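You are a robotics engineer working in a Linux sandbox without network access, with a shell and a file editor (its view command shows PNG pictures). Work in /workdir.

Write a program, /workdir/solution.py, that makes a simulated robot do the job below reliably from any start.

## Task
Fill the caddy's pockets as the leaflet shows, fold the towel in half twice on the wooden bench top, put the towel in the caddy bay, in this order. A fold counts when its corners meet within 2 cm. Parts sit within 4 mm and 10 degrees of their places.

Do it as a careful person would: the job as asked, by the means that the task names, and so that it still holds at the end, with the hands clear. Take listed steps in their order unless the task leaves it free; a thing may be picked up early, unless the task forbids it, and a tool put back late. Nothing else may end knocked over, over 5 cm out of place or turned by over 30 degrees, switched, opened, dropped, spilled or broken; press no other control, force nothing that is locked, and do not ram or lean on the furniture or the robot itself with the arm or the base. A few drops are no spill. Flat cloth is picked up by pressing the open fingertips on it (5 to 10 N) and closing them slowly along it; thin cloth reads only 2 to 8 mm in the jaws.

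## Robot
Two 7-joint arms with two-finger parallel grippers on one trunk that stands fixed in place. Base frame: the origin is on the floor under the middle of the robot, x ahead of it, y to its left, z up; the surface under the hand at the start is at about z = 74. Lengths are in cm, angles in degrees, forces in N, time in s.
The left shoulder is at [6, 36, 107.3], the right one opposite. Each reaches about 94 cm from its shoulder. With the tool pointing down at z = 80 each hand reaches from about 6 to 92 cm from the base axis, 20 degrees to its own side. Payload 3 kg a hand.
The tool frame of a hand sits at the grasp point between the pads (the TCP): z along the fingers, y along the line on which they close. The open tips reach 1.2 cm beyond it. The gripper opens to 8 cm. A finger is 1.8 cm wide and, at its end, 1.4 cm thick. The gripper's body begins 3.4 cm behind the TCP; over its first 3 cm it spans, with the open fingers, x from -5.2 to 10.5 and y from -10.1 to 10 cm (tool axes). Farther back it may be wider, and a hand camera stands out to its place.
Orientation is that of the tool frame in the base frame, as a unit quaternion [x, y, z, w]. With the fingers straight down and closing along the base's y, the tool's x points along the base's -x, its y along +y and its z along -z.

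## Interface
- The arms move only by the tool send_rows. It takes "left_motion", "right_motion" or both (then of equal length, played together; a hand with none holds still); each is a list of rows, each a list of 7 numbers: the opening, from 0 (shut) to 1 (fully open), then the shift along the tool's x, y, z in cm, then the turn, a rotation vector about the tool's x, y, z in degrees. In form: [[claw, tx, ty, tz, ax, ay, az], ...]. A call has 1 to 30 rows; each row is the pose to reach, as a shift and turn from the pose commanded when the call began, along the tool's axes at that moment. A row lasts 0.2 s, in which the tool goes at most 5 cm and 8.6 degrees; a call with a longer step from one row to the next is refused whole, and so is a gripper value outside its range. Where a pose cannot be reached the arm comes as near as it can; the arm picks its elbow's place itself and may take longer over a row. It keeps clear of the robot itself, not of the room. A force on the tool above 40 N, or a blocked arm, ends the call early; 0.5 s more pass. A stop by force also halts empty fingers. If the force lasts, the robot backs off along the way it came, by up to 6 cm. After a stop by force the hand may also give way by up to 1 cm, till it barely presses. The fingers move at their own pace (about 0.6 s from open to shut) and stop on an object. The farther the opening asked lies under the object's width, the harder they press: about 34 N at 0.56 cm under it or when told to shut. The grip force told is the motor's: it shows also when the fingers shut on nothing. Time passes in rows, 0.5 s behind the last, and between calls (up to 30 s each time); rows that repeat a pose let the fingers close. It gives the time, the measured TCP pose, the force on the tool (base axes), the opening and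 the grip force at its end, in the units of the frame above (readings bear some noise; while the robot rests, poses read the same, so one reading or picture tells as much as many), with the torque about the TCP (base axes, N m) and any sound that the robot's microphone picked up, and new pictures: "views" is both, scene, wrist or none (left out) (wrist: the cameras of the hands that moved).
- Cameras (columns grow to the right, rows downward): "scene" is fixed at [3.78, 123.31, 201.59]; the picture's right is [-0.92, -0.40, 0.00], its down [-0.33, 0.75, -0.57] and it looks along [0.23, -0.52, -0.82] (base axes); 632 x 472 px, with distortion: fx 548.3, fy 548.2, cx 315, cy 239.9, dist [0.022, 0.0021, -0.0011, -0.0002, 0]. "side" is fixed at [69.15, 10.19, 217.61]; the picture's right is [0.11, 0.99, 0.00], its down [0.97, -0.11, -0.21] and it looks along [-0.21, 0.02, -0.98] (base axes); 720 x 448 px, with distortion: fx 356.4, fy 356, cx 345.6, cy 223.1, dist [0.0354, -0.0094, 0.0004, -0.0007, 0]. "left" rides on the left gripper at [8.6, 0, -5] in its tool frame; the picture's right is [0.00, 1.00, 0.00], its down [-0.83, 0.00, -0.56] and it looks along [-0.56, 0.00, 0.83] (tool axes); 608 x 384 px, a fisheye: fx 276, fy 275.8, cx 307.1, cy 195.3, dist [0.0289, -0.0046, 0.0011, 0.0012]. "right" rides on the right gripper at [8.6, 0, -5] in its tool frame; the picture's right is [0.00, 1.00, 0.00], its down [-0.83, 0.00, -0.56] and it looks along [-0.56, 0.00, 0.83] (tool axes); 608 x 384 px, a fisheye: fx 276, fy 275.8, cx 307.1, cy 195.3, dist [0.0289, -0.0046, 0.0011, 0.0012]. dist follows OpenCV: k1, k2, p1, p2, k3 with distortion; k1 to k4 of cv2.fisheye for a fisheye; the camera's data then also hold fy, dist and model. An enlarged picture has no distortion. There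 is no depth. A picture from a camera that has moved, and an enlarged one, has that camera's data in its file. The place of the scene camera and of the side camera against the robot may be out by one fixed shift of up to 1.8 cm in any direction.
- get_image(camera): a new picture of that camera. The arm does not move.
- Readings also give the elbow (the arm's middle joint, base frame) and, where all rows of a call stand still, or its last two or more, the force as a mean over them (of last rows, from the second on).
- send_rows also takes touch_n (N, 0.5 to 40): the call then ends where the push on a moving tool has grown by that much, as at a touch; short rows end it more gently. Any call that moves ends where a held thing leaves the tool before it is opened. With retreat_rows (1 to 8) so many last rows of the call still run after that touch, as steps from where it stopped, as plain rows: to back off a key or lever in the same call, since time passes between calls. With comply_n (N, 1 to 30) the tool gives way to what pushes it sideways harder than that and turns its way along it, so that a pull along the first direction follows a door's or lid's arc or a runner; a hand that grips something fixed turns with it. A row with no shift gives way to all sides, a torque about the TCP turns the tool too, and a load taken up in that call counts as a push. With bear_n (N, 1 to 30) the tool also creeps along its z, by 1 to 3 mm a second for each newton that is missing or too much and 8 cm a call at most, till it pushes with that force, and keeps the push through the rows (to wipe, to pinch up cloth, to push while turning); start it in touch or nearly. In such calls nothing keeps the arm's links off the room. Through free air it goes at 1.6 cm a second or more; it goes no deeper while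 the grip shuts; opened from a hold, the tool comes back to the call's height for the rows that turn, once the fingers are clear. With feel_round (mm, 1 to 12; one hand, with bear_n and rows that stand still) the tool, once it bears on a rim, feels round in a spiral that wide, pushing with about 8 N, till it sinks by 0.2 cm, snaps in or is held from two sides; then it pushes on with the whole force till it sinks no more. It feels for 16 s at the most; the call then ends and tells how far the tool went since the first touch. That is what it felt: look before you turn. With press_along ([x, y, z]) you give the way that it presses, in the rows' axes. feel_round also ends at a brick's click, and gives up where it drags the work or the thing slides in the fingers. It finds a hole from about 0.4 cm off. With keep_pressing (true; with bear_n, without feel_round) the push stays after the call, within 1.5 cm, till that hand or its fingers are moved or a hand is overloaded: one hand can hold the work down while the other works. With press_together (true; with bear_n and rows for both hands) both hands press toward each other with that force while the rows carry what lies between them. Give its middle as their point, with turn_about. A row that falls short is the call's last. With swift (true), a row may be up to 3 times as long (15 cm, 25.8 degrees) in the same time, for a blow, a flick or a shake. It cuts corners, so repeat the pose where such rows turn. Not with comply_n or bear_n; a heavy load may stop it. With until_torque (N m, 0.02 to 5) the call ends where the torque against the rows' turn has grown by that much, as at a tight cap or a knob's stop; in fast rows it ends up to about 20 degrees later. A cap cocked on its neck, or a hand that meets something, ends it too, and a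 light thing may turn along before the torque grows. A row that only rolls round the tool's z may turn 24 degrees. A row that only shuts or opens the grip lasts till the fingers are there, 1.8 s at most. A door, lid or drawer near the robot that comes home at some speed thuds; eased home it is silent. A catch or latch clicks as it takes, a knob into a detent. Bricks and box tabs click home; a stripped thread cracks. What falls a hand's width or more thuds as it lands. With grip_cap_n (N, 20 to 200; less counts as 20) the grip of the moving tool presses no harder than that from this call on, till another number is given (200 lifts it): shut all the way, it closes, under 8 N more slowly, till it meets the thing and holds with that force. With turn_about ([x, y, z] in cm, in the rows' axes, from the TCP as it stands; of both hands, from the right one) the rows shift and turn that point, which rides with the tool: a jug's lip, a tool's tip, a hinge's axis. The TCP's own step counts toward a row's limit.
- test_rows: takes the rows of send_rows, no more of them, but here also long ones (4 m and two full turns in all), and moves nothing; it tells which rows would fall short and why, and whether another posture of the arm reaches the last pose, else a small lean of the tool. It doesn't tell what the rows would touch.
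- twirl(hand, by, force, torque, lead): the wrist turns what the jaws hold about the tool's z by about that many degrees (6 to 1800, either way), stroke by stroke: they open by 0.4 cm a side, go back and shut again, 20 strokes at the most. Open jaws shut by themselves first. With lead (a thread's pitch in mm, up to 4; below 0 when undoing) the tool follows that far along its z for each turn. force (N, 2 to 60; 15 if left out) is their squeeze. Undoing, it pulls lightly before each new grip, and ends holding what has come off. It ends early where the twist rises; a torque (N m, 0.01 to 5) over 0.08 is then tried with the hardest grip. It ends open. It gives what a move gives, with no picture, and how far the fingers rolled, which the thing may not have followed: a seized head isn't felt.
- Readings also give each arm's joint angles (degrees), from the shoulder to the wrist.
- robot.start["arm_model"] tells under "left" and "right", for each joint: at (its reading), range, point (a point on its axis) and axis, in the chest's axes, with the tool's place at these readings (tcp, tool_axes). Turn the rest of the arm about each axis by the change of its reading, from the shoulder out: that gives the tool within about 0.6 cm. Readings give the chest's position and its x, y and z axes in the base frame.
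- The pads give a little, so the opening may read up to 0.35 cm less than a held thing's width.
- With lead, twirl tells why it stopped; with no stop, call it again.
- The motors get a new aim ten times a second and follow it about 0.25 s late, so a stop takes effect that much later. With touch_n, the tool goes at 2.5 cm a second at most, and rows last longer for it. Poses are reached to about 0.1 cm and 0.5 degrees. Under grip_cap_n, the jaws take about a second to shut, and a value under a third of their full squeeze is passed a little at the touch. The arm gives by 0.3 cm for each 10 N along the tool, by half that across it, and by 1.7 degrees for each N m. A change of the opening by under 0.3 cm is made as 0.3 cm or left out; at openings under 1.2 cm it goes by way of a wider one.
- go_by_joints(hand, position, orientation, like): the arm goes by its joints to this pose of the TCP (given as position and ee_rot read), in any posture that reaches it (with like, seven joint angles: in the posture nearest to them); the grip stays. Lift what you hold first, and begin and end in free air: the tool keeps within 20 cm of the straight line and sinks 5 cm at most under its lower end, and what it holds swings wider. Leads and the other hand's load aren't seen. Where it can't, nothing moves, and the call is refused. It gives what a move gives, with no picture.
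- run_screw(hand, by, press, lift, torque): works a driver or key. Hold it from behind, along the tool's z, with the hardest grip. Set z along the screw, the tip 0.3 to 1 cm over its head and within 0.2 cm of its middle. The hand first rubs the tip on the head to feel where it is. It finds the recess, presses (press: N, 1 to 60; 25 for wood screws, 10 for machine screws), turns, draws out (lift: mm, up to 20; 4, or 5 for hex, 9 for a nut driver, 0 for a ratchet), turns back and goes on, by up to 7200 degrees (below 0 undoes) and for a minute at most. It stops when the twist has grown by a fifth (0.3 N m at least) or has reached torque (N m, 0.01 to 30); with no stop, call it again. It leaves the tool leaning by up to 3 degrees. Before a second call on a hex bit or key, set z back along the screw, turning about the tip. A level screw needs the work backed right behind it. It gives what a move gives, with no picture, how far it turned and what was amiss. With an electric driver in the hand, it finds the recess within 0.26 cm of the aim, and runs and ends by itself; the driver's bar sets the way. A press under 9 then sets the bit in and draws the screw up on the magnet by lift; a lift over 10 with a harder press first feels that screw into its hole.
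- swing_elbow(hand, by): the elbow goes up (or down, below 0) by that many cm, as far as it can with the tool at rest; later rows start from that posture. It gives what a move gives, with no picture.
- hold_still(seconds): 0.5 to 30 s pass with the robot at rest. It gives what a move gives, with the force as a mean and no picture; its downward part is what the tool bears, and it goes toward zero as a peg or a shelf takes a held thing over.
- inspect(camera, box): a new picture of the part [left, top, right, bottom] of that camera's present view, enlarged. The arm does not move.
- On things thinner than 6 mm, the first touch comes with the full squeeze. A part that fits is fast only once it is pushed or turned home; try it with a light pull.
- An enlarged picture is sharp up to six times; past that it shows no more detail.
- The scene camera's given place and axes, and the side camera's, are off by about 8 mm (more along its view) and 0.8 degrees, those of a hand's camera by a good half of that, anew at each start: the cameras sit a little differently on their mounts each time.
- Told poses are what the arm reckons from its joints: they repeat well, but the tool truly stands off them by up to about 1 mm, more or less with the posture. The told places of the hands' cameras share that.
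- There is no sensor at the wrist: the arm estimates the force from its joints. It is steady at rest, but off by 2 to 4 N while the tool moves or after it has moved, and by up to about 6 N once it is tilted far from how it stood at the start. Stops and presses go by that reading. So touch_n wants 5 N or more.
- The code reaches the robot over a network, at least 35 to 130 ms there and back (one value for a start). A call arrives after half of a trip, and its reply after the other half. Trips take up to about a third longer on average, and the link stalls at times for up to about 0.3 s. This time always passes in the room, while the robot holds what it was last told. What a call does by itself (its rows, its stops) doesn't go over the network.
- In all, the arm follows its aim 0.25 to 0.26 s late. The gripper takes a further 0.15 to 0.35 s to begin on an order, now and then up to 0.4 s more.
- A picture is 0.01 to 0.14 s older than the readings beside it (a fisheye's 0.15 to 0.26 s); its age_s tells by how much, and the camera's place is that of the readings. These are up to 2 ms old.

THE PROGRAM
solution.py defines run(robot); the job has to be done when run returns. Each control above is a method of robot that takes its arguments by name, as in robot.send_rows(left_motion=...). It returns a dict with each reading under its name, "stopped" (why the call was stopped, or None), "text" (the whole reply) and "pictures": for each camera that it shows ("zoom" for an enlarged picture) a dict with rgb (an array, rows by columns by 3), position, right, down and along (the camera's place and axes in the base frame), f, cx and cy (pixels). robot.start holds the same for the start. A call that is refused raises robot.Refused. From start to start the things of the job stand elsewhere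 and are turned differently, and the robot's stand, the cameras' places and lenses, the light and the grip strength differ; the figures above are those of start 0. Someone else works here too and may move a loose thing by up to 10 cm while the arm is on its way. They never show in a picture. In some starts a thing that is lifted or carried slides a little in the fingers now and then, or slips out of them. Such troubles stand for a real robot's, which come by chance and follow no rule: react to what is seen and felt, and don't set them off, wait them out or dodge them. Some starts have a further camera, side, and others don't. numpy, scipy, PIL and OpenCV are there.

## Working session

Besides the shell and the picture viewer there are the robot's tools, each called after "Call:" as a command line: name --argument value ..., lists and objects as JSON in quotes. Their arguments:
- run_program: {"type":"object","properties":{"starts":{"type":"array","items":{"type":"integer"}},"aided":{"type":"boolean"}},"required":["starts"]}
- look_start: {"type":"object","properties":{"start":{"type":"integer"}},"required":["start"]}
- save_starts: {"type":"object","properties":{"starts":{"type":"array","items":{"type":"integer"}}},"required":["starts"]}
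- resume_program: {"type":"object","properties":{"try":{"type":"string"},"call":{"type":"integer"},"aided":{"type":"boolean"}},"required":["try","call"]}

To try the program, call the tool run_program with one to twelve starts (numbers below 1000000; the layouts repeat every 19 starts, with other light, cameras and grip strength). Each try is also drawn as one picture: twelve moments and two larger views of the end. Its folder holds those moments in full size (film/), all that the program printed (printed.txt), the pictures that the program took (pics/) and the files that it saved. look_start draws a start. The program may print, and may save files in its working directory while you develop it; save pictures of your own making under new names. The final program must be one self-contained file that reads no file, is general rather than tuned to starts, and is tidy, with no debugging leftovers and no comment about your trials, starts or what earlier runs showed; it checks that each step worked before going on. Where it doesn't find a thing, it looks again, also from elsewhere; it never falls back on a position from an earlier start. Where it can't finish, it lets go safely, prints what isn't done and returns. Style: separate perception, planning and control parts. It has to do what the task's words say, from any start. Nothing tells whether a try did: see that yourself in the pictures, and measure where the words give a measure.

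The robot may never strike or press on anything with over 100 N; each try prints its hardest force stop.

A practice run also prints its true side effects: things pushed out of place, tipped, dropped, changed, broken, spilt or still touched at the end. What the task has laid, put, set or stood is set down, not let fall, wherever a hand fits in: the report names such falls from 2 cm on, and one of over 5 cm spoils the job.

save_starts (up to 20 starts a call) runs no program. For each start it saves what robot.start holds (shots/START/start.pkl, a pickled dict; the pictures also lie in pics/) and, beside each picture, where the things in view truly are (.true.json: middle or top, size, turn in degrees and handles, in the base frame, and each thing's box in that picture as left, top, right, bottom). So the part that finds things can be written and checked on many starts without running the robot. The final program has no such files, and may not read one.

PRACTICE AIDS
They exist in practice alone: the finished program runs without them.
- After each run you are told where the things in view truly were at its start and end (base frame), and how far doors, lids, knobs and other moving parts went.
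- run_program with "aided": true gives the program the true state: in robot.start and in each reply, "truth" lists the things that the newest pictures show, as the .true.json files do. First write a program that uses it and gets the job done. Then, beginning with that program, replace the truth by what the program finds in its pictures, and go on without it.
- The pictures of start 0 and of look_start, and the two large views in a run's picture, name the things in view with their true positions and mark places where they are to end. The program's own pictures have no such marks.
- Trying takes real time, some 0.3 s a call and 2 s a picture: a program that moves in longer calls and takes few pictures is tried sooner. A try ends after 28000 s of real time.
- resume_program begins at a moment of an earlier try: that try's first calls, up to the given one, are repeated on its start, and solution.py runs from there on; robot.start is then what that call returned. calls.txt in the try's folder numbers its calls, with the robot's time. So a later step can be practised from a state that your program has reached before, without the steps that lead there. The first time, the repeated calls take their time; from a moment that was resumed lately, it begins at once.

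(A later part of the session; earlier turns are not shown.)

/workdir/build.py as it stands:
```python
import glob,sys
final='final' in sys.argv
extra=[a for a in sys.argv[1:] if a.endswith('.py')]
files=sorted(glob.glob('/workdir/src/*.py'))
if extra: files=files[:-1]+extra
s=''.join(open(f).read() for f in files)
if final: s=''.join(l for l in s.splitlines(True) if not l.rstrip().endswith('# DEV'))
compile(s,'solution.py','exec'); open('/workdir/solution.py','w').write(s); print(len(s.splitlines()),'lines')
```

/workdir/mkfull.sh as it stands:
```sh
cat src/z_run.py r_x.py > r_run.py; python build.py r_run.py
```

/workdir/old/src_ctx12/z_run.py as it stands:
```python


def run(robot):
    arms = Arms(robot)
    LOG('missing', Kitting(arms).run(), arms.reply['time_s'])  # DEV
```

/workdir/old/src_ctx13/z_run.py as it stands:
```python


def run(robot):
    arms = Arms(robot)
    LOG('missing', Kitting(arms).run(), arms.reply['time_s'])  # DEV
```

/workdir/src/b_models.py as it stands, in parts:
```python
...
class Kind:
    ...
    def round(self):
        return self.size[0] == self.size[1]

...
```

```bash
cd /workdir
cat > lf.py <<'E'
import sys,re
run=sys.argv[1]
for s in sys.argv[2:]:
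    print('\n==',s,end=' '); last=''
    for l in open(f'runs/{run}_start{s}/log.txt'):
        l=re.sub(r'^\[\d+\] ','',l.rstrip()).replace('np.float64','').replace(', ',',')
        l=re.sub(r' +',' ',l).replace('[ ','[').replace(' ]',']')
        if l.startswith('@ flat'): print('z',[round(c[2]-74,1) for c in eval(l[7:])],end=' '); on=1
        elif l.startswith('@'):
            m=re.search(r'size (\[.*?\]) notch (\[.*?\]) area \d+ \| (pairs.*?) \[.*?\] (.*)',l)
            if m: print('\n  ',*m.groups(),end=' ')
            else: print(*l.split()[1:2],*re.findall(r'max ([\d.]+)',l),end=' ')
        elif l.startswith('#') and 'area' in l: last=l.split()[0]
        elif l.startswith('SPREAD'): print('\n SPREAD',l.split()[1],last,end=' ')
        elif l.startswith('round'): print('r',end=' ')
        elif l.startswith(('REDO','RESULT','STUCK','Trace','clamped','PARTS','FORCED','IRONED','no room','by joints')): print(l[:14] if l[0] in 'Rb' else l[:22],end=' ')
        elif l.startswith('sweep') and l.count('yaw')==2: print(re.findall(r' w([\d.]+)',l),end=' ')
        elif l.startswith('sweep'): sw=re.findall(r' w([\d.]+)',l)
        elif 'SHORT' in l or 'orce' in l or 'REFUSED' in l: print('\n   !',l[:100],end=' ')
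        if l.startswith('clamped'): print('w1',*sw,end=' ')
E
python lf.py 101 76 77 79 80 81 82 84 85 87 89 90 94
```

```text
== 76 
   !  69.5 stopped in row 4 (right hand): the force on the tool changed by as much as was asked; the comm 
   !  165.2 stopped in row 4 (right hand): the force on the tool changed by as much as was asked; the com PARTS [] 244.8 r 
 SPREAD 408.0 #13 z [0.1, 0.1, 0.1, 0.1] ['0.23', '0.23'] 
   [39.43 14.27] [0.8 0.05 1.22 0.39] pairs 0.3 0.6 max 39.7 [[0.0,0.0,0.3],[0.0,0.2,0.1],[0.2,-39.5,0.1],[-0.2,-39.1,0.2]] clamped 0.36 w1 0.26 
   [20.16 13.74] [0.45 0.3 0.54 0.53] pairs 0.5 0.8 max 1.1 [[0.0,0.0,0.2],[-0.4,-0.2,0.3],[-1.0,-0.3,0.5],[-0.4,0.2,0.6]] FORCED REDO r 
   !  625.6 stopped in row 7 (left hand): the force on the tool passed its limit at 40 N (the readings ar r 
 SPREAD 703.4 #32 z [0.1, 1.1, 0.5, 0.1] IRONED z [0.1, 0.5, 0.5, 0.1] ['0.23', '0.23'] 
   [39.92 13.82] [0.59 0.12 1.24 0.32] pairs 1.3 0.9 max 39.9 [[0.0,0.0,0.1],[0.6,1.1,0.1],[1.0,-38.0,0.4],[0.6,-38.8,0.6]] clamped 0.4 w1 0.43 
   [19.69 13.82] [0.39 0.29 0.53 0.56] pairs 0.9 0.8 max 1.1 [[0.0,0.0,0.4],[-0.7,-0.4,0.8],[-0.7,-0.7,0.9],[-0.8,0.0,1.2]] STUCK time cap RESULT ['the t 
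== 77 
   !  64.5 stopped in row 2 (right hand): the force on the tool changed by as much as was asked; the comm 
   !  141.7 stopped in row 5 (right hand): the force on the tool changed by as much as was asked; the com 
   !  162.8 stopped in row 6 (right hand): the force on the tool changed by as much as was asked; the com 
   !  183.8 stopped in row 5 (right hand): the force on the tool changed by as much as was asked; the com 
   !  206.9 stopped in row 2 (right hand): the force on the tool changed by as much as was asked; the com 
   !  SHORT [[0.95,0.7]] [<[57.87 0.78 82.31] yaw -165.2 z [0. 0. -1.]>] 129,0.992,0.001,0.006] | right_w 
   !  252.4 stopped in row 2 (right hand): the force on the tool changed by as much as was asked; the com 
   !  263.9 stopped in row 6 (right hand): the force on the tool changed by as much as was asked; the com 
   !  285.2 stopped in row 6 (right hand): the force on the tool changed by as much as was asked; the com 
   !  308.8 stopped in row 2 (right hand): the force on the tool changed by as much as was asked; the com 
   !  379.9 stopped in row 3 (right hand): the force on the tool changed by as much as was asked; the com 
   !  436.4 stopped in row 4 (right hand): the force on the tool changed by as much as was asked; the com 
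   !  470.7 stopped in row 4 (right hand): the force on the tool changed by as much as was asked; the com 
   !  SHORT [[1.01,10.55]] [<[32.63 -30.45 87.78] yaw -170.0 z [0.19 0.03 -0.98]>] .1 | right_joint angle PARTS [] 565.4 r 
   !  611.5 stopped in row 11 (left hand): the force on the tool passed its limit at 40 N (the readings a r 
 SPREAD 760.6 #12 z [0.1, 1.4, 2.0, 0.1] IRONED z [0.1, 1.7, 1.6, 0.1] ['0.28', '0.28'] 
   [39.56 13.93] [0.46 0.22 0.7 0.31] pairs 1.3 0.2 max 39.2 [[0.0,0.0,1.3],[0.7,-0.6,0.4],[-0.4,-39.1,0.1],[-0.5,-39.2,0.3]] clamped 0.37 w1 0.28 
   [20.07 13.59] [0.31 0.23 0.5 0.56] pairs 1.8 0.3 max 1.8 [[0.0,0.0,0.3],[-0.4,-1.5,1.2],[-0.9,-0.1,1.5],[-0.9,0.0,1.8]] 
   [19.64 13.88] [0.08 0.88 0.36 0.66] pairs 1.8 0.6 max 1.8 [[0.0,0.0,-0.9],[-0.9,-1.5,-0.6],[-1.3,-0.1,-0.5],[-1.5,0.1,0.0]] 
   [20.31 13.89] [0.1 0.22 0.7 0.54] pairs 1.8 0.4 max 1.8 [[0.0,0.0,0.2],[-0.6,-1.5,1.0],[-1.0,-0.2,1.2],[-1.0,0.0,1.6]] clamp 2.1 hang 2.3 turned 2.8 down 2.8 
   [19.83 13.64] [0.56 0.25 0.61 0.41] pairs 1.2 0.2 max 1.4 [[0.0,0.0,0.7],[0.5,0.9,1.4],[0.9,0.4,1.7],[0.8,0.3,1.8]] RESULT [] 1001 
== 79 
   !  159.4 stopped in row 3 (right hand): the force on the tool changed by as much as was asked; the com 
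   !  SHORT [[1.94,2.92]] [<[33.1 -25.75 86.71] yaw -109.9 z [0.06 0.18 -0.98]>] orce: 0.0 | right_joint  
   !  200.7 stopped in row 4 (right hand): the force on the tool changed by as much as was asked; the com 
   !  SHORT [[0.51,4.68]] [<[32.63 -28.05 87.78] yaw 170.0 z [0.19 -0.03 -0.98]>] int angles: [143.9,59.7 
   !  253.9 stopped in row 6 (right hand): the force on the tool changed by as much as was asked; the com PARTS [] 294.8 r 
   !  334.6 stopped in row 6 (left hand): the force on the tool passed its limit at 40 N (the readings ar r 
 SPREAD 537.4 #21 z [0.2, 1.2, 0.1, 0.1] IRONED z [0.2, 0.6, 0.1, 0.1] ['0.35', '0.26'] 
   [39.51 13.93] [0.57 0.16 0.74 0.23] pairs 0.6 0.8 max 39.5 [[0.0,0.0,0.4],[0.5,0.1,0.1],[1.1,-39.2,0.6],[0.4,-39.4,0.8]] clamped 0.42 w1 0.48 
   [19.75 13.73] [0.1 0.3 0.46 0.5] pairs 0.8 0.8 max 1.2 [[0.0,0.0,0.1],[-0.3,-0.7,0.3],[-0.5,-0.6,0.9],[-0.5,0.2,1.1]] 
   [19.93 14.39] [0.23 0.52 0.76 0.54] pairs 0.7 0.9 max 1.3 [[0.0,0.0,-0.9],[-0.4,-0.6,-0.8],[-0.8,-0.6,-0.1],[-0.8,0.3,0.1]] clamp 1.9 hang 1.5 turned 1.6 down 2.2 
   [19.82 13.75] [0.52 0.33 0.21 0.32] pairs 1.0 0.5 max 1.5 [[0.0,0.0,0.7],[0.2,0.9,1.2],[0.3,0.9,1.8],[0.5,0.5,2.0]] RESULT [] 750. 
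== 80 
   !  55.5 stopped in row 7 (right hand): the force on the tool changed by as much as was asked; the comm 
   !  91.3 stopped in row 4 (right hand): the force on the tool changed by as much as was asked; the comm 
   !  165.1 stopped in row 4 (right hand): the force on the tool changed by as much as was asked; the com 
   !  216.1 stopped in row 4 (right hand): the force on the tool changed by as much as was asked; the com 
   !  SHORT [[1.05,11.1]] [<[45.33 -2.28 88.56] yaw 119.6 z [0.09 -0.17 -0.98]>] nt angles: [164.4,-21.1, PARTS [] 377.8 r by joints righ r r r r STUCK time cap RESULT ['the t 
== 81 
   !  101.7 stopped in row 6 (right hand): the force on the tool changed by as much as was asked; the com 
   !  122.4 stopped in row 4 (right hand): the force on the tool changed by as much as was asked; the com 
   !  177.9 stopped in row 6 (right hand): the force on the tool changed by as much as was asked; the com 
   !  199.2 stopped in row 6 (right hand): the force on the tool changed by as much as was asked; the com PARTS [] 237.2 r 
 SPREAD 416.6 #11 z [0.1, 0.1, 0.2, 0.1] ['0.29', '0.29'] 
   [39.01 14.37] [1.08 0.42 1.16 0.27] pairs 0.2 0.3 max 39.5 [[0.0,0.0,0.2],[0.2,-0.1,0.1],[0.1,-39.5,0.1],[-0.1,-39.3,0.2]] clamped 0.38 w1 0.43 
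   [19.96 13.91] [0.38 0.45 0.48 0.59] pairs 0.5 0.7 max 1.0 [[0.0,0.0,0.1],[0.0,-0.5,0.2],[-0.5,-0.2,0.4],[-0.1,0.4,0.5]] 
   [19.92 14.34] [0.61 0.18 0.47 1.07] pairs 0.4 0.9 max 1.3 [[0.0,0.0,-1.2],[0.0,-0.4,-1.1],[-0.7,-0.1,-0.8],[-0.4,0.5,-0.2]] 
   [20.15 14.34] [0.56 0.28 0.41 0.97] pairs 0.4 1.0 max 1.4 [[0.0,0.0,-0.8],[0.0,-0.4,-0.7],[-0.6,-0.1,-0.4],[-0.2,0.5,0.3]] clamp 1.1 hang 1.0 turned 1.0 down 1.0 
   [19.86 13.92] [0.61 0.17 0.73 0.73] pairs 0.7 0.3 max 0.7 [[0.0,0.0,0.8],[0.2,0.7,0.8],[0.4,0.4,1.0],[0.2,0.2,1.1]] FORCED REDO r 
 SPREAD 814.5 #32 z [0.1, 0.9, 1.3, 1.0] IRONED STUCK time cap RESULT ['the t 
== 82 
   !  64.6 stopped in row 7 (right hand): the force on the tool changed by as much as was asked; the comm 
   !  251.9 stopped in row 4 (right hand): the force on the tool changed by as much as was asked; the com 
   !  SHORT [[0.62,5.47]] [<[34.63 -30.45 87.78] yaw -170.0 z [0.19 0.03 -0.98]>] force: 0.0 | right_join PARTS [] 344.4 r r 
 SPREAD 488.6 #10 z [0.1, 1.3, 0.7, 0.1] IRONED z [0.1, 0.1, 0.7, 0.1] ['0.23', '0.23'] by joints left 
   [38.77 14.34] [1.33 0.18 0.76 0.29] pairs 1.0 0.6 max 39.6 [[0.0,0.0,0.5],[0.9,0.2,0.1],[0.9,-39.0,0.1],[0.4,-39.4,0.1]] clamped 0.4 w1 0.23 
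   [19.79 13.85] [0.32 0.26 0.36 0.63] pairs 1.4 0.6 max 1.4 [[0.0,0.0,0.1],[-0.9,-1.0,0.6],[-0.3,-0.7,0.6],[-0.7,-0.3,0.7]] 
   [19.99 13.99] [0.53 0.83 0.24 0.63] pairs 1.7 0.4 max 1.7 [[0.0,0.0,-1.3],[-1.3,-1.1,-0.9],[-0.8,-0.7,-0.6],[-1.0,-0.3,-0.6]] clamp 1.5 hang 4.8 turned 3.4 down 1.8 
   [19.6 13.8] [0.35 0.22 0.83 0.64] pairs 1.7 0.6 max 1.7 [[0.0,0.0,0.7],[1.1,1.1,1.3],[0.6,0.9,1.2],[0.8,0.4,1.4]] RESULT [] 693. 
== 84 
   !  60.2 stopped in row 6 (right hand): the force on the tool changed by as much as was asked; the comm 
   !  80.2 stopped in row 7 (right hand): the force on the tool changed by as much as was asked; the comm 
   !  98.7 stopped in row 6 (right hand): the force on the tool changed by as much as was asked; the comm 
   !  119.0 stopped in row 6 (right hand): the force on the tool changed by as much as was asked; the com 
   !  138.0 stopped in row 6 (right hand): the force on the tool changed by as much as was asked; the com 
   !  159.7 stopped in row 7 (right hand): the force on the tool changed by as much as was asked; the com PARTS [] 196.9 r 
   !  336.8 stopped in row 9 (left hand): the force on the tool passed its limit at 40 N (the readings ar 
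 SPREAD 371.7 #14 z [0.8, 0.2, 0.2, 0.6] ['0.33', '0.3'] 
   [39.45 14.26] [0.97 0.33 0.81 0.88] pairs 1.5 1.0 max 40.1 [[0.0,0.0,0.7],[0.2,-1.4,0.1],[0.6,-40.1,0.1],[0.1,-39.5,0.8]] clamped 0.37 w1 0.3 
   [20.2 13.64] [0.47 0.37 0.71 0.56] pairs 0.7 1.0 max 1.4 [[0.0,0.0,0.1],[0.1,-0.7,0.3],[-0.6,0.0,0.4],[0.0,0.4,1.1]] FORCED REDO r r 
 SPREAD 710.2 #35 z [0.9, 1.0, 1.5, 1.7] IRONED z [0.9, 0.4, 1.1, 1.7] ['0.26', '0.26'] 
   [39.61 13.96] [0.78 0.07 0.75 0.03] pairs 0.6 1.8 max 38.9 [[0.0,0.0,1.2],[0.4,-0.1,0.8],[0.6,-38.9,0.1],[0.6,-38.6,1.9]] clamped 0.41 w1 0.48 STUCK time cap RESULT ['the t 
== 85 
   !  112.7 stopped in row 4 (right hand): the force on the tool changed by as much as was asked; the com 
   !  202.3 stopped in row 4 (right hand): the force on the tool changed by as much as was asked; the com 
   !  301.4 stopped in row 7 (right hand): the force on the tool changed by as much as was asked; the com PARTS [] 340.8 r r r r 
 SPREAD 864.0 #43 z [0.1, 3.4, 1.0, 0.0] IRONED z [0.1, 2.0, 0.9, 0.0] ['0.24', '0.24'] STUCK time cap RESULT ['the t 
== 87 
   !  73.7 stopped in row 6 (right hand): the force on the tool changed by as much as was asked; the comm 
   !  212.5 stopped in row 6 (right hand): the force on the tool changed by as much as was asked; the com PARTS [] 250.0 r r r r r STUCK time cap RESULT ['the t 
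== 89 
   !  63.4 stopped in row 2 (right hand): the force on the tool changed by as much as was asked; the comm 
   !  136.0 stopped in row 6 (right hand): the force on the tool changed by as much as was asked; the com 
   !  154.4 stopped in row 4 (right hand): the force on the tool changed by as much as was asked; the com 
   !  212.5 stopped in row 7 (right hand): the force on the tool changed by as much as was asked; the com PARTS [] 250.0 r 
   !  291.1 stopped in row 7 (left hand): the force on the tool passed its limit at 40 N (the readings ar 
 SPREAD 382.4 #9 z [0.1, 0.9, 0.1, 0.1] IRONED z [0.1, 0.7, 0.1, 0.1] ['0.27', '0.27'] 
   [39.11 14.23] [0.94 0.16 1.07 0.35] pairs 0.1 0.7 max 39.7 [[0.0,0.0,0.2],[0.1,0.0,0.1],[-0.5,-39.7,0.1],[-0.9,-39.1,0.2]] clamped 0.38 w1 0.27 
   [20.05 13.63] [0.37 0.3 0.44 0.6] pairs 0.2 0.6 max 0.8 [[0.0,0.0,0.2],[-0.1,-0.2,0.3],[-0.8,-0.2,0.4],[-0.3,0.2,0.5]] 
   [19.75 14.1] [0.38 0.14 0.31 0.7] pairs 0.2 0.8 max 0.9 [[0.0,0.0,-0.3],[-0.1,-0.2,-0.2],[-0.9,-0.2,-0.3],[-0.3,0.3,0.0]] 
   [20.44 14.06] [0.2 0.29 0.34 0.68] pairs 0.3 0.8 max 1.0 [[0.0,0.0,0.0],[-0.1,-0.2,0.2],[-0.9,-0.2,0.3],[-0.3,0.3,0.5]] clamp 1.3 hang 1.1 turned 1.2 down 1.2 
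   [19.63 13.82] [0.57 0.23 0.21 0.64] pairs 0.5 0.5 max 0.9 [[0.0,0.0,0.9],[0.1,0.4,1.1],[0.6,0.6,1.2],[0.2,0.4,1.3]] FORCED REDO r r r STUCK time cap RESULT ['the t 
== 90 
   !  158.1 stopped in row 3 (right hand): the force on the tool changed by as much as was asked; the com 
   !  199.3 stopped in row 7 (right hand): the force on the tool changed by as much as was asked; the com PARTS [] 235.6 r 
 SPREAD 399.0 #11 z [0.1, 0.1, 0.1, 0.1] ['0.24', '0.24'] 
   [39.39 14.05] [0.8 0.13 0.7 0.28] pairs 0.5 0.6 max 39.6 [[0.0,0.0,0.1],[0.5,-0.2,0.2],[0.6,-39.6,0.1],[0.1,-39.3,0.1]] clamped 0.38 w1 0.38 
   [19.87 13.76] [0.28 0.4 0.63 0.54] pairs 0.6 0.5 max 1.0 [[0.0,0.0,0.2],[-0.2,-0.6,0.3],[-0.8,-0.5,0.5],[-0.6,0.0,0.5]] 
   [20.21 14.18] [0.68 0.4 0.43 0.87] pairs 0.5 0.6 max 1.1 [[0.0,0.0,-0.7],[0.0,-0.5,-0.9],[-0.9,-0.4,-0.6],[-0.7,0.1,-0.3]] 
   [20.4 14.03] [0.62 0.46 0.46 0.58] pairs 0.5 0.7 max 1.0 [[0.0,0.0,-0.4],[-0.1,-0.5,-0.6],[-0.9,-0.4,-0.2],[-0.6,0.1,0.1]] clamp 1.1 hang 3.0 turned 2.5 down 1.2 
   [19.6 14.] [0.37 0.34 0.41 0.74] pairs 0.8 0.3 max 1.1 [[0.0,0.0,1.0],[0.4,0.7,1.0],[0.8,0.8,1.0],[0.6,0.6,1.1]] RESULT [] 608. 
== 94 
   !  157.2 stopped in row 4 (right hand): the force on the tool changed by as much as was asked; the com 
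   !  SHORT [[1.89,2.26]] [<[30.07 -24.63 86.71] yaw -112.1 z [0.07 0.18 -0.98]>] [-32.5,-60.3,81.6,173.8 PARTS [] 288.6 r r r 
 SPREAD 590.5 #22 z [0.1, 0.1, 1.2, 1.4] IRONED z [0.1, 0.1, 0.7, 1.4] ['0.25', '0.25'] 
   [39.76 14.1] [0.94 0.11 0.77 0.3] pairs 0.6 1.9 max 39.7 [[0.0,0.0,0.2],[0.5,-0.3,0.1],[0.8,-39.7,0.1],[0.5,-38.9,1.8]] clamped 0.38 w1 0.46 
   [19.96 13.86] [0.5 0.41 0.25 0.5] pairs 0.7 1.7 max 1.8 [[0.0,0.0,0.1],[-0.3,-0.6,0.2],[-1.1,-0.2,0.2],[-0.6,-0.2,1.8]] 
   [20.49 14.13] [0.54 1.71 0.33 0.65] pairs 0.6 1.9 max 2.0 [[0.0,0.0,-0.7],[-0.1,-0.6,-0.8],[-0.8,-0.1,-1.0],[-1.0,0.0,0.9]] clamp 2.6 hang 3.7 turned 4.7 down 2.9 
   [19.87 13.95] [0.37 0.32 0.58 0.38] pairs 1.3 1.9 max 1.9 [[0.0,0.0,0.8],[0.9,0.9,0.7],[1.5,0.7,0.8],[0.7,0.6,2.5]] RESULT [] 807. 
```

```bash
cd /workdir && cat > lh.py <<'E'
import sys,re
run=sys.argv[1]
for s in sys.argv[2:]:
    print('\n==',s,end=' '); on=False; last=''
    for l in open(f'runs/{run}_start{s}/log.txt'):
        l=re.sub(r'^\[\d+\] ','',l.rstrip()).replace('np.float64','').replace(', ',',')
        l=re.sub(r' +',' ',l).replace('[ ','[').replace(' ]',']')
        if l.startswith(('prepared','REDO')): on=True; print(l[:4],end=' '); continue
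        if l.startswith('SPREAD'): on=False; print('\n ',l,last,end=' ')
        if not on: continue
        if l.startswith('#'): last=l.split()[0]
        elif l.startswith('round'): print('\n ',last,'round',l.split()[1],'E' if '(' in l else '',end=' ')
        elif l.startswith('sweep'): m=re.findall(r'\[([\d.]+) ([-\d.]+)\].* w([\d.]+)',l)[0]; print(f'{l[6].upper()}({float(m[0]):.0f},{float(m[1]):.0f})w{m[2]}',end=' ')
        elif l.startswith('tips'): print(last+'T'+str(min([float(v) for v in re.findall(r'\(([\d.]+),array',l)],default='-')),end=' ')
        elif l.startswith('took'): w=l.split(); print(f'{w[1][0].upper()}air{w[2]} len{w[4]}',*w[5:],end=' ')
        elif l.startswith('stretched'): print('SPAN',*re.findall(r'\(([\d.]+),([-\d.]+)\)',l)[-1:][0],end=' ')
        elif l.startswith('choice'): print(last,'choice',l.count('('),end=' ')
        elif l.startswith(('joints','caddy')): pass
        else: print('!',l[:90],end=' ')
E
python lh.py 101 80 87 85 89 94 79 77 76 81 84 82
```

```text
== 80 prep 
  #0 round 412.4  L(57,46)w1.08 #5T1.55 #9T0.99 #13T0.64 Rair0.22 len41.7 [2.1,-0.1,-1.5] SPAN 43.5 3.8 #15 choice 0 L(60,61)w1.04 SPAN 43.1 2.5 #17 choice 0 ! by joints right [145.9,45.8,-127.3,152.5,39.5,65.3,-100.6] 
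  #18 round 559.2  L(36,63)w0.29 #23T0.93 #27T0.08 Rair0.18 len43.0 [0.1,0.0,1.2] SPAN 45.4 3.4 #29 choice 0 L(59,58)w0.29 SPAN 43.8 3.5 #31 choice 0 
  #32 round 689.2  L(43,52)w0.25 #37T0.78 Rair0.22 len41.3 [2.3,0.1,1.1] SPAN 45.6 1.7 #39 choice 0 L(59,60)w0.68 SPAN 45.8 1.8 #41 choice 0 
  #42 round 796.7  L(52,30)w0.32 #47T0.19 Rair0.36 len31.0 [-0.3,0.0,-0.5] #52T0.12 Lair0.22 len39.8 [2.0,-0.0,0.4] SPAN 45.4 -0.3 #54 choice 0 L(60,61)w0.65 SPAN 43.9 2.5 #56 choice 0 
  #57 round 936.7  L(43,34)w0.43 #61T0.58 Rair0.22 len27.7 [2.6,0.1,-0.4] #66T0.21 Lair0.22 len40.6 [1.3,-0.0,-1.0] SPAN 46.1 0.7 ! STUCK time cap ! RESULT ['the towel does not lie neatly folded in the bay'] 1038.8 
== 87 prep 
  #0 round 284.1  L(42,29)w0.25 #5T0.46 Rair0.19 len38.4 [1.1,-0.1,-0.8] SPAN 41.8 2.5 #7 choice 0 L(60,61)w0.57 SPAN 42.3 2.5 #9 choice 0 
  #10 round 391.9  L(42,58)w0.63 #15T0.2 Rair0.19 len37.5 [1.3,0.1,-0.0] #20T0.04 Lair0.19 len41.4 [1.1,0.0,-1.5] SPAN 45.4 0.2 #22 choice 1 L(42,47)w0.21 SPAN 36.8 2.6 
  #24 round 523.6  L(44,47)w0.21 #29T0.44 Rair0.23 len42.7 [1.7,0.1,1.0] SPAN 43.0 2.5 #31 choice 0 L(60,63)w0.25 SPAN 45.5 1.5 #33 choice 0 
  #34 round 632.1  L(52,47)w0.25 #39T0.29 Rair0.19 len40.8 [1.4,0.2,-0.1] SPAN 45.2 2.9 #41 choice 1 L(42,48)w0.21 SPAN 37.5 6.7 
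  #43 round 736.4  L(48,51)w0.21 #47T0.17 Rair0.19 len20.3 [1.1,-0.7,-2.5] #52T0.36 Lair0.23 len40.0 [0.7,0.0,1.1] SPAN 45.5 0.9 #54 choice 0 L(58,61)w0.27 SPAN 45.0 2.2 ! STUCK time cap ! RESULT ['the towel does not lie neatly folded in the bay'] 866.7 
== 85 prep 
  #0 round 373.6  L(43,38)w0.21 #5T0.92 #9T0.12 Rair0.17 len36.9 [1.4,0.1,-1.0] #14T0.36 Lair0.21 len40.1 [-0.2,-0.0,-0.1] SPAN 45.7 0.5 #16 choice 0 L(61,70)w0.53 SPAN 45.3 1.5 #18 choice 1 L(53,58)w0.21 SPAN 36.2 3.4 
  #20 round 561.1  L(54,36)w0.24 #25T0.22 Rair0.21 len42.1 [-0.6,-0.1,1.0] SPAN 44.9 2.6 #27 choice 0 L(58,70)w0.21 SPAN 44.2 2.5 #29 choice 1 L(55,58)w0.66 SPAN 37.7 4.5 
  #31 round 706.0  L(62,73)w0.35 #36T0.65 Rair0.17 len40.0 [2.5,0.1,0.9] SPAN 44.3 3.4 #38 choice 1 L(42,59)w0.24 SPAN 35.7 6.0 
  #40 round 811.8 E R(36,39)w0.53 L(35,76)w0.21 SPAN 35.7 3.7 
  SPREAD 864.0 #43 
== 89 prep 
  #0 round 282.4  !  291.1 stopped in row 7 (left hand): the force on the tool passed its limit at 40 N (the r L(39,33)w0.23 #5T0.45 Rair0.19 len40.3 [2.0,0.1,-0.1] SPAN 45.8 2.6 #7 choice 1 L(41,46)w0.19 SPAN 35.3 2.7 
  SPREAD 382.4 #9 REDO 
  #16 round 617.9  L(46,12)w0.23 #20T0.06 Rair0.19 len31.8 [2.0,-0.0,2.2] #25T0.08 Lair0.19 len41.0 [2.0,0.1,-0.3] SPAN 45.2 -1.3 #27 choice 0 L(61,62)w0.46 SPAN 45.6 0.9 #29 choice 1 L(56,45)w0.3 SPAN 36.0 5.0 
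  #31 round 779.9 E R(33,31)w0.3 L(35,68)w0.27 SPAN 34.0 4.1 
  #34 round 829.5 E R(37,25)w0.42 L(37,62)w0.23 SPAN 34.3 2.8 ! STUCK time cap ! RESULT ['the towel does not lie neatly folded in the bay'] 874.3 
== 94 prep 
  #0 round 323.1  L(41,51)w0.29 #5T0.39 Rair0.25 len42.4 [1.8,0.0,1.9] SPAN 45.2 2.3 #7 choice 0 L(61,62)w0.38 SPAN 45.3 3.3 #9 choice 0 
  #10 round 439.7  L(52,31)w0.29 #15T0.06 Rair0.19 len42.1 [-0.6,0.1,-0.2] SPAN 44.9 3.3 #17 choice 1 L(38,50)w0.23 SPAN 39.0 5.3 
  #19 round 541.0 E R(37,26)w0.27 L(34,63)w0.23 SPAN 40.7 6.4 
  SPREAD 590.5 #22 
== 79 prep 
  #0 round 327.6  !  334.6 stopped in row 6 (left hand): the force on the tool passed its limit at 40 N (the r L(42,27)w0.33 #5T0.07 Rair0.57 len40.5 [1.0,-0.4,2.0] !  378.3 stopped in row 1 (right hand): the held thing left the tool; the commanded pose is  ! put down left 
  #7 round 400.9  L(39,27)w0.31 #12T0.14 Rair0.22 len37.4 [1.3,-1.1,0.6] #17T0.03 Lair0.2 len39.6 [-0.9,0.1,-0.4] SPAN 45.2 0.2 #19 choice 1 L(38,44)w0.22 SPAN 36.4 7.0 
  SPREAD 537.4 #21 
== 77 prep 
  #0 round 603.4  !  611.5 stopped in row 11 (left hand): the force on the tool passed its limit at 40 N (the  L(42,39)w0.28 #5T0.18 Rair0.19 len39.8 [1.8,-0.1,-0.5] SPAN 45.5 2.4 #7 choice 1 L(41,47)w0.25 SPAN 37.6 5.0 
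  #9 round 707.1 E R(35,27)w0.19 L(34,65)w0.34 SPAN 35.0 4.2 
  SPREAD 760.6 #12 
== 76 prep 
  #0 round 295.5  L(40,31)w0.23 #5T0.9 #9T0.25 Rair0.2 len40.9 [1.8,-0.0,-0.9] SPAN 45.1 1.1 #11 choice 1 L(41,48)w0.2 SPAN 36.3 2.5 
  SPREAD 408.0 #13 REDO 
  #16 round 526.1  L(43,55)w0.2 #20T0.36 Rair0.2 len34.3 [2.2,0.1,0.8] #25T0.27 Lair0.2 len40.4 [1.7,-0.1,-0.4] SPAN 46.0 -0.6 #27 choice 1 !  625.6 stopped in row 7 (left hand): the force on the tool passed its limit at 40 N (the r L(38,47)w0.23 SPAN 37.0 5.2 
  #29 round 655.0 E R(40,27)w0.26 L(37,66)w0.2 SPAN 35.0 2.9 
  SPREAD 703.4 #32 
== 81 prep 
  #0 round 271.4  L(40,29)w0.24 #5T0.1 Rair0.24 len42.5 [1.0,-0.1,-0.7] SPAN 45.1 2.2 #7 choice 0 L(62,61)w0.41 SPAN 46.2 2.5 #9 choice 1 L(54,47)w0.26 SPAN 38.2 6.9 
  SPREAD 416.6 #11 REDO 
  #17 round 644.7  L(46,12)w0.24 #21T0.06 Rair0.22 len32.2 [1.0,0.0,-2.3] #26T0.49 Lair0.19 len39.5 [1.9,-0.0,0.2] SPAN 45.2 -0.3 #28 choice 0 L(59,63)w0.31 SPAN 45.0 0.7 #30 choice 1 L(55,48)w0.19 SPAN 36.4 4.7 
  SPREAD 814.5 #32 
== 84 prep 
  #0 round 232.2  L(61,27)w0.59 #5T0.17 Rair0.18 len29.3 [2.6,0.1,1.6] #10T0.18 Lair0.22 len40.9 [0.9,0.1,-0.9] SPAN 45.0 0.5 #12 choice 1 !  336.8 stopped in row 9 (left hand): the force on the tool passed its limit at 40 N (the r L(39,40)w0.3 SPAN 38.0 7.3 
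  SPREAD 371.7 #14 REDO 
  #17 round 495.0  L(48,46)w0.26 #21T0.29 Rair0.18 len28.6 [1.1,-1.8,-2.2] #26T0.21 Lair0.18 len37.5 [0.9,-0.0,0.2] SPAN 46.1 1.7 #28 choice 0 L(60,48)w0.67 SPAN 42.8 2.6 #30 choice 1 L(56,41)w0.22 SPAN 36.8 4.5 
  #32 round 661.9 E R(37,16)w0.26 L(33,53)w0.3 SPAN 35.2 3.1 
  SPREAD 710.2 #35 
== 82 prep 
  #0 round 378.0  L(37,30)w0.2 #5T0.43 Rair0.13 len42.4 [0.9,0.6,-1.7] SPAN 33.0 2.6 
  #7 round 439.6 E R(34,38)w0.2 L(58,66)w0.76 SPAN 33.4 5.1 
  SPREAD 488.6 #10 
```

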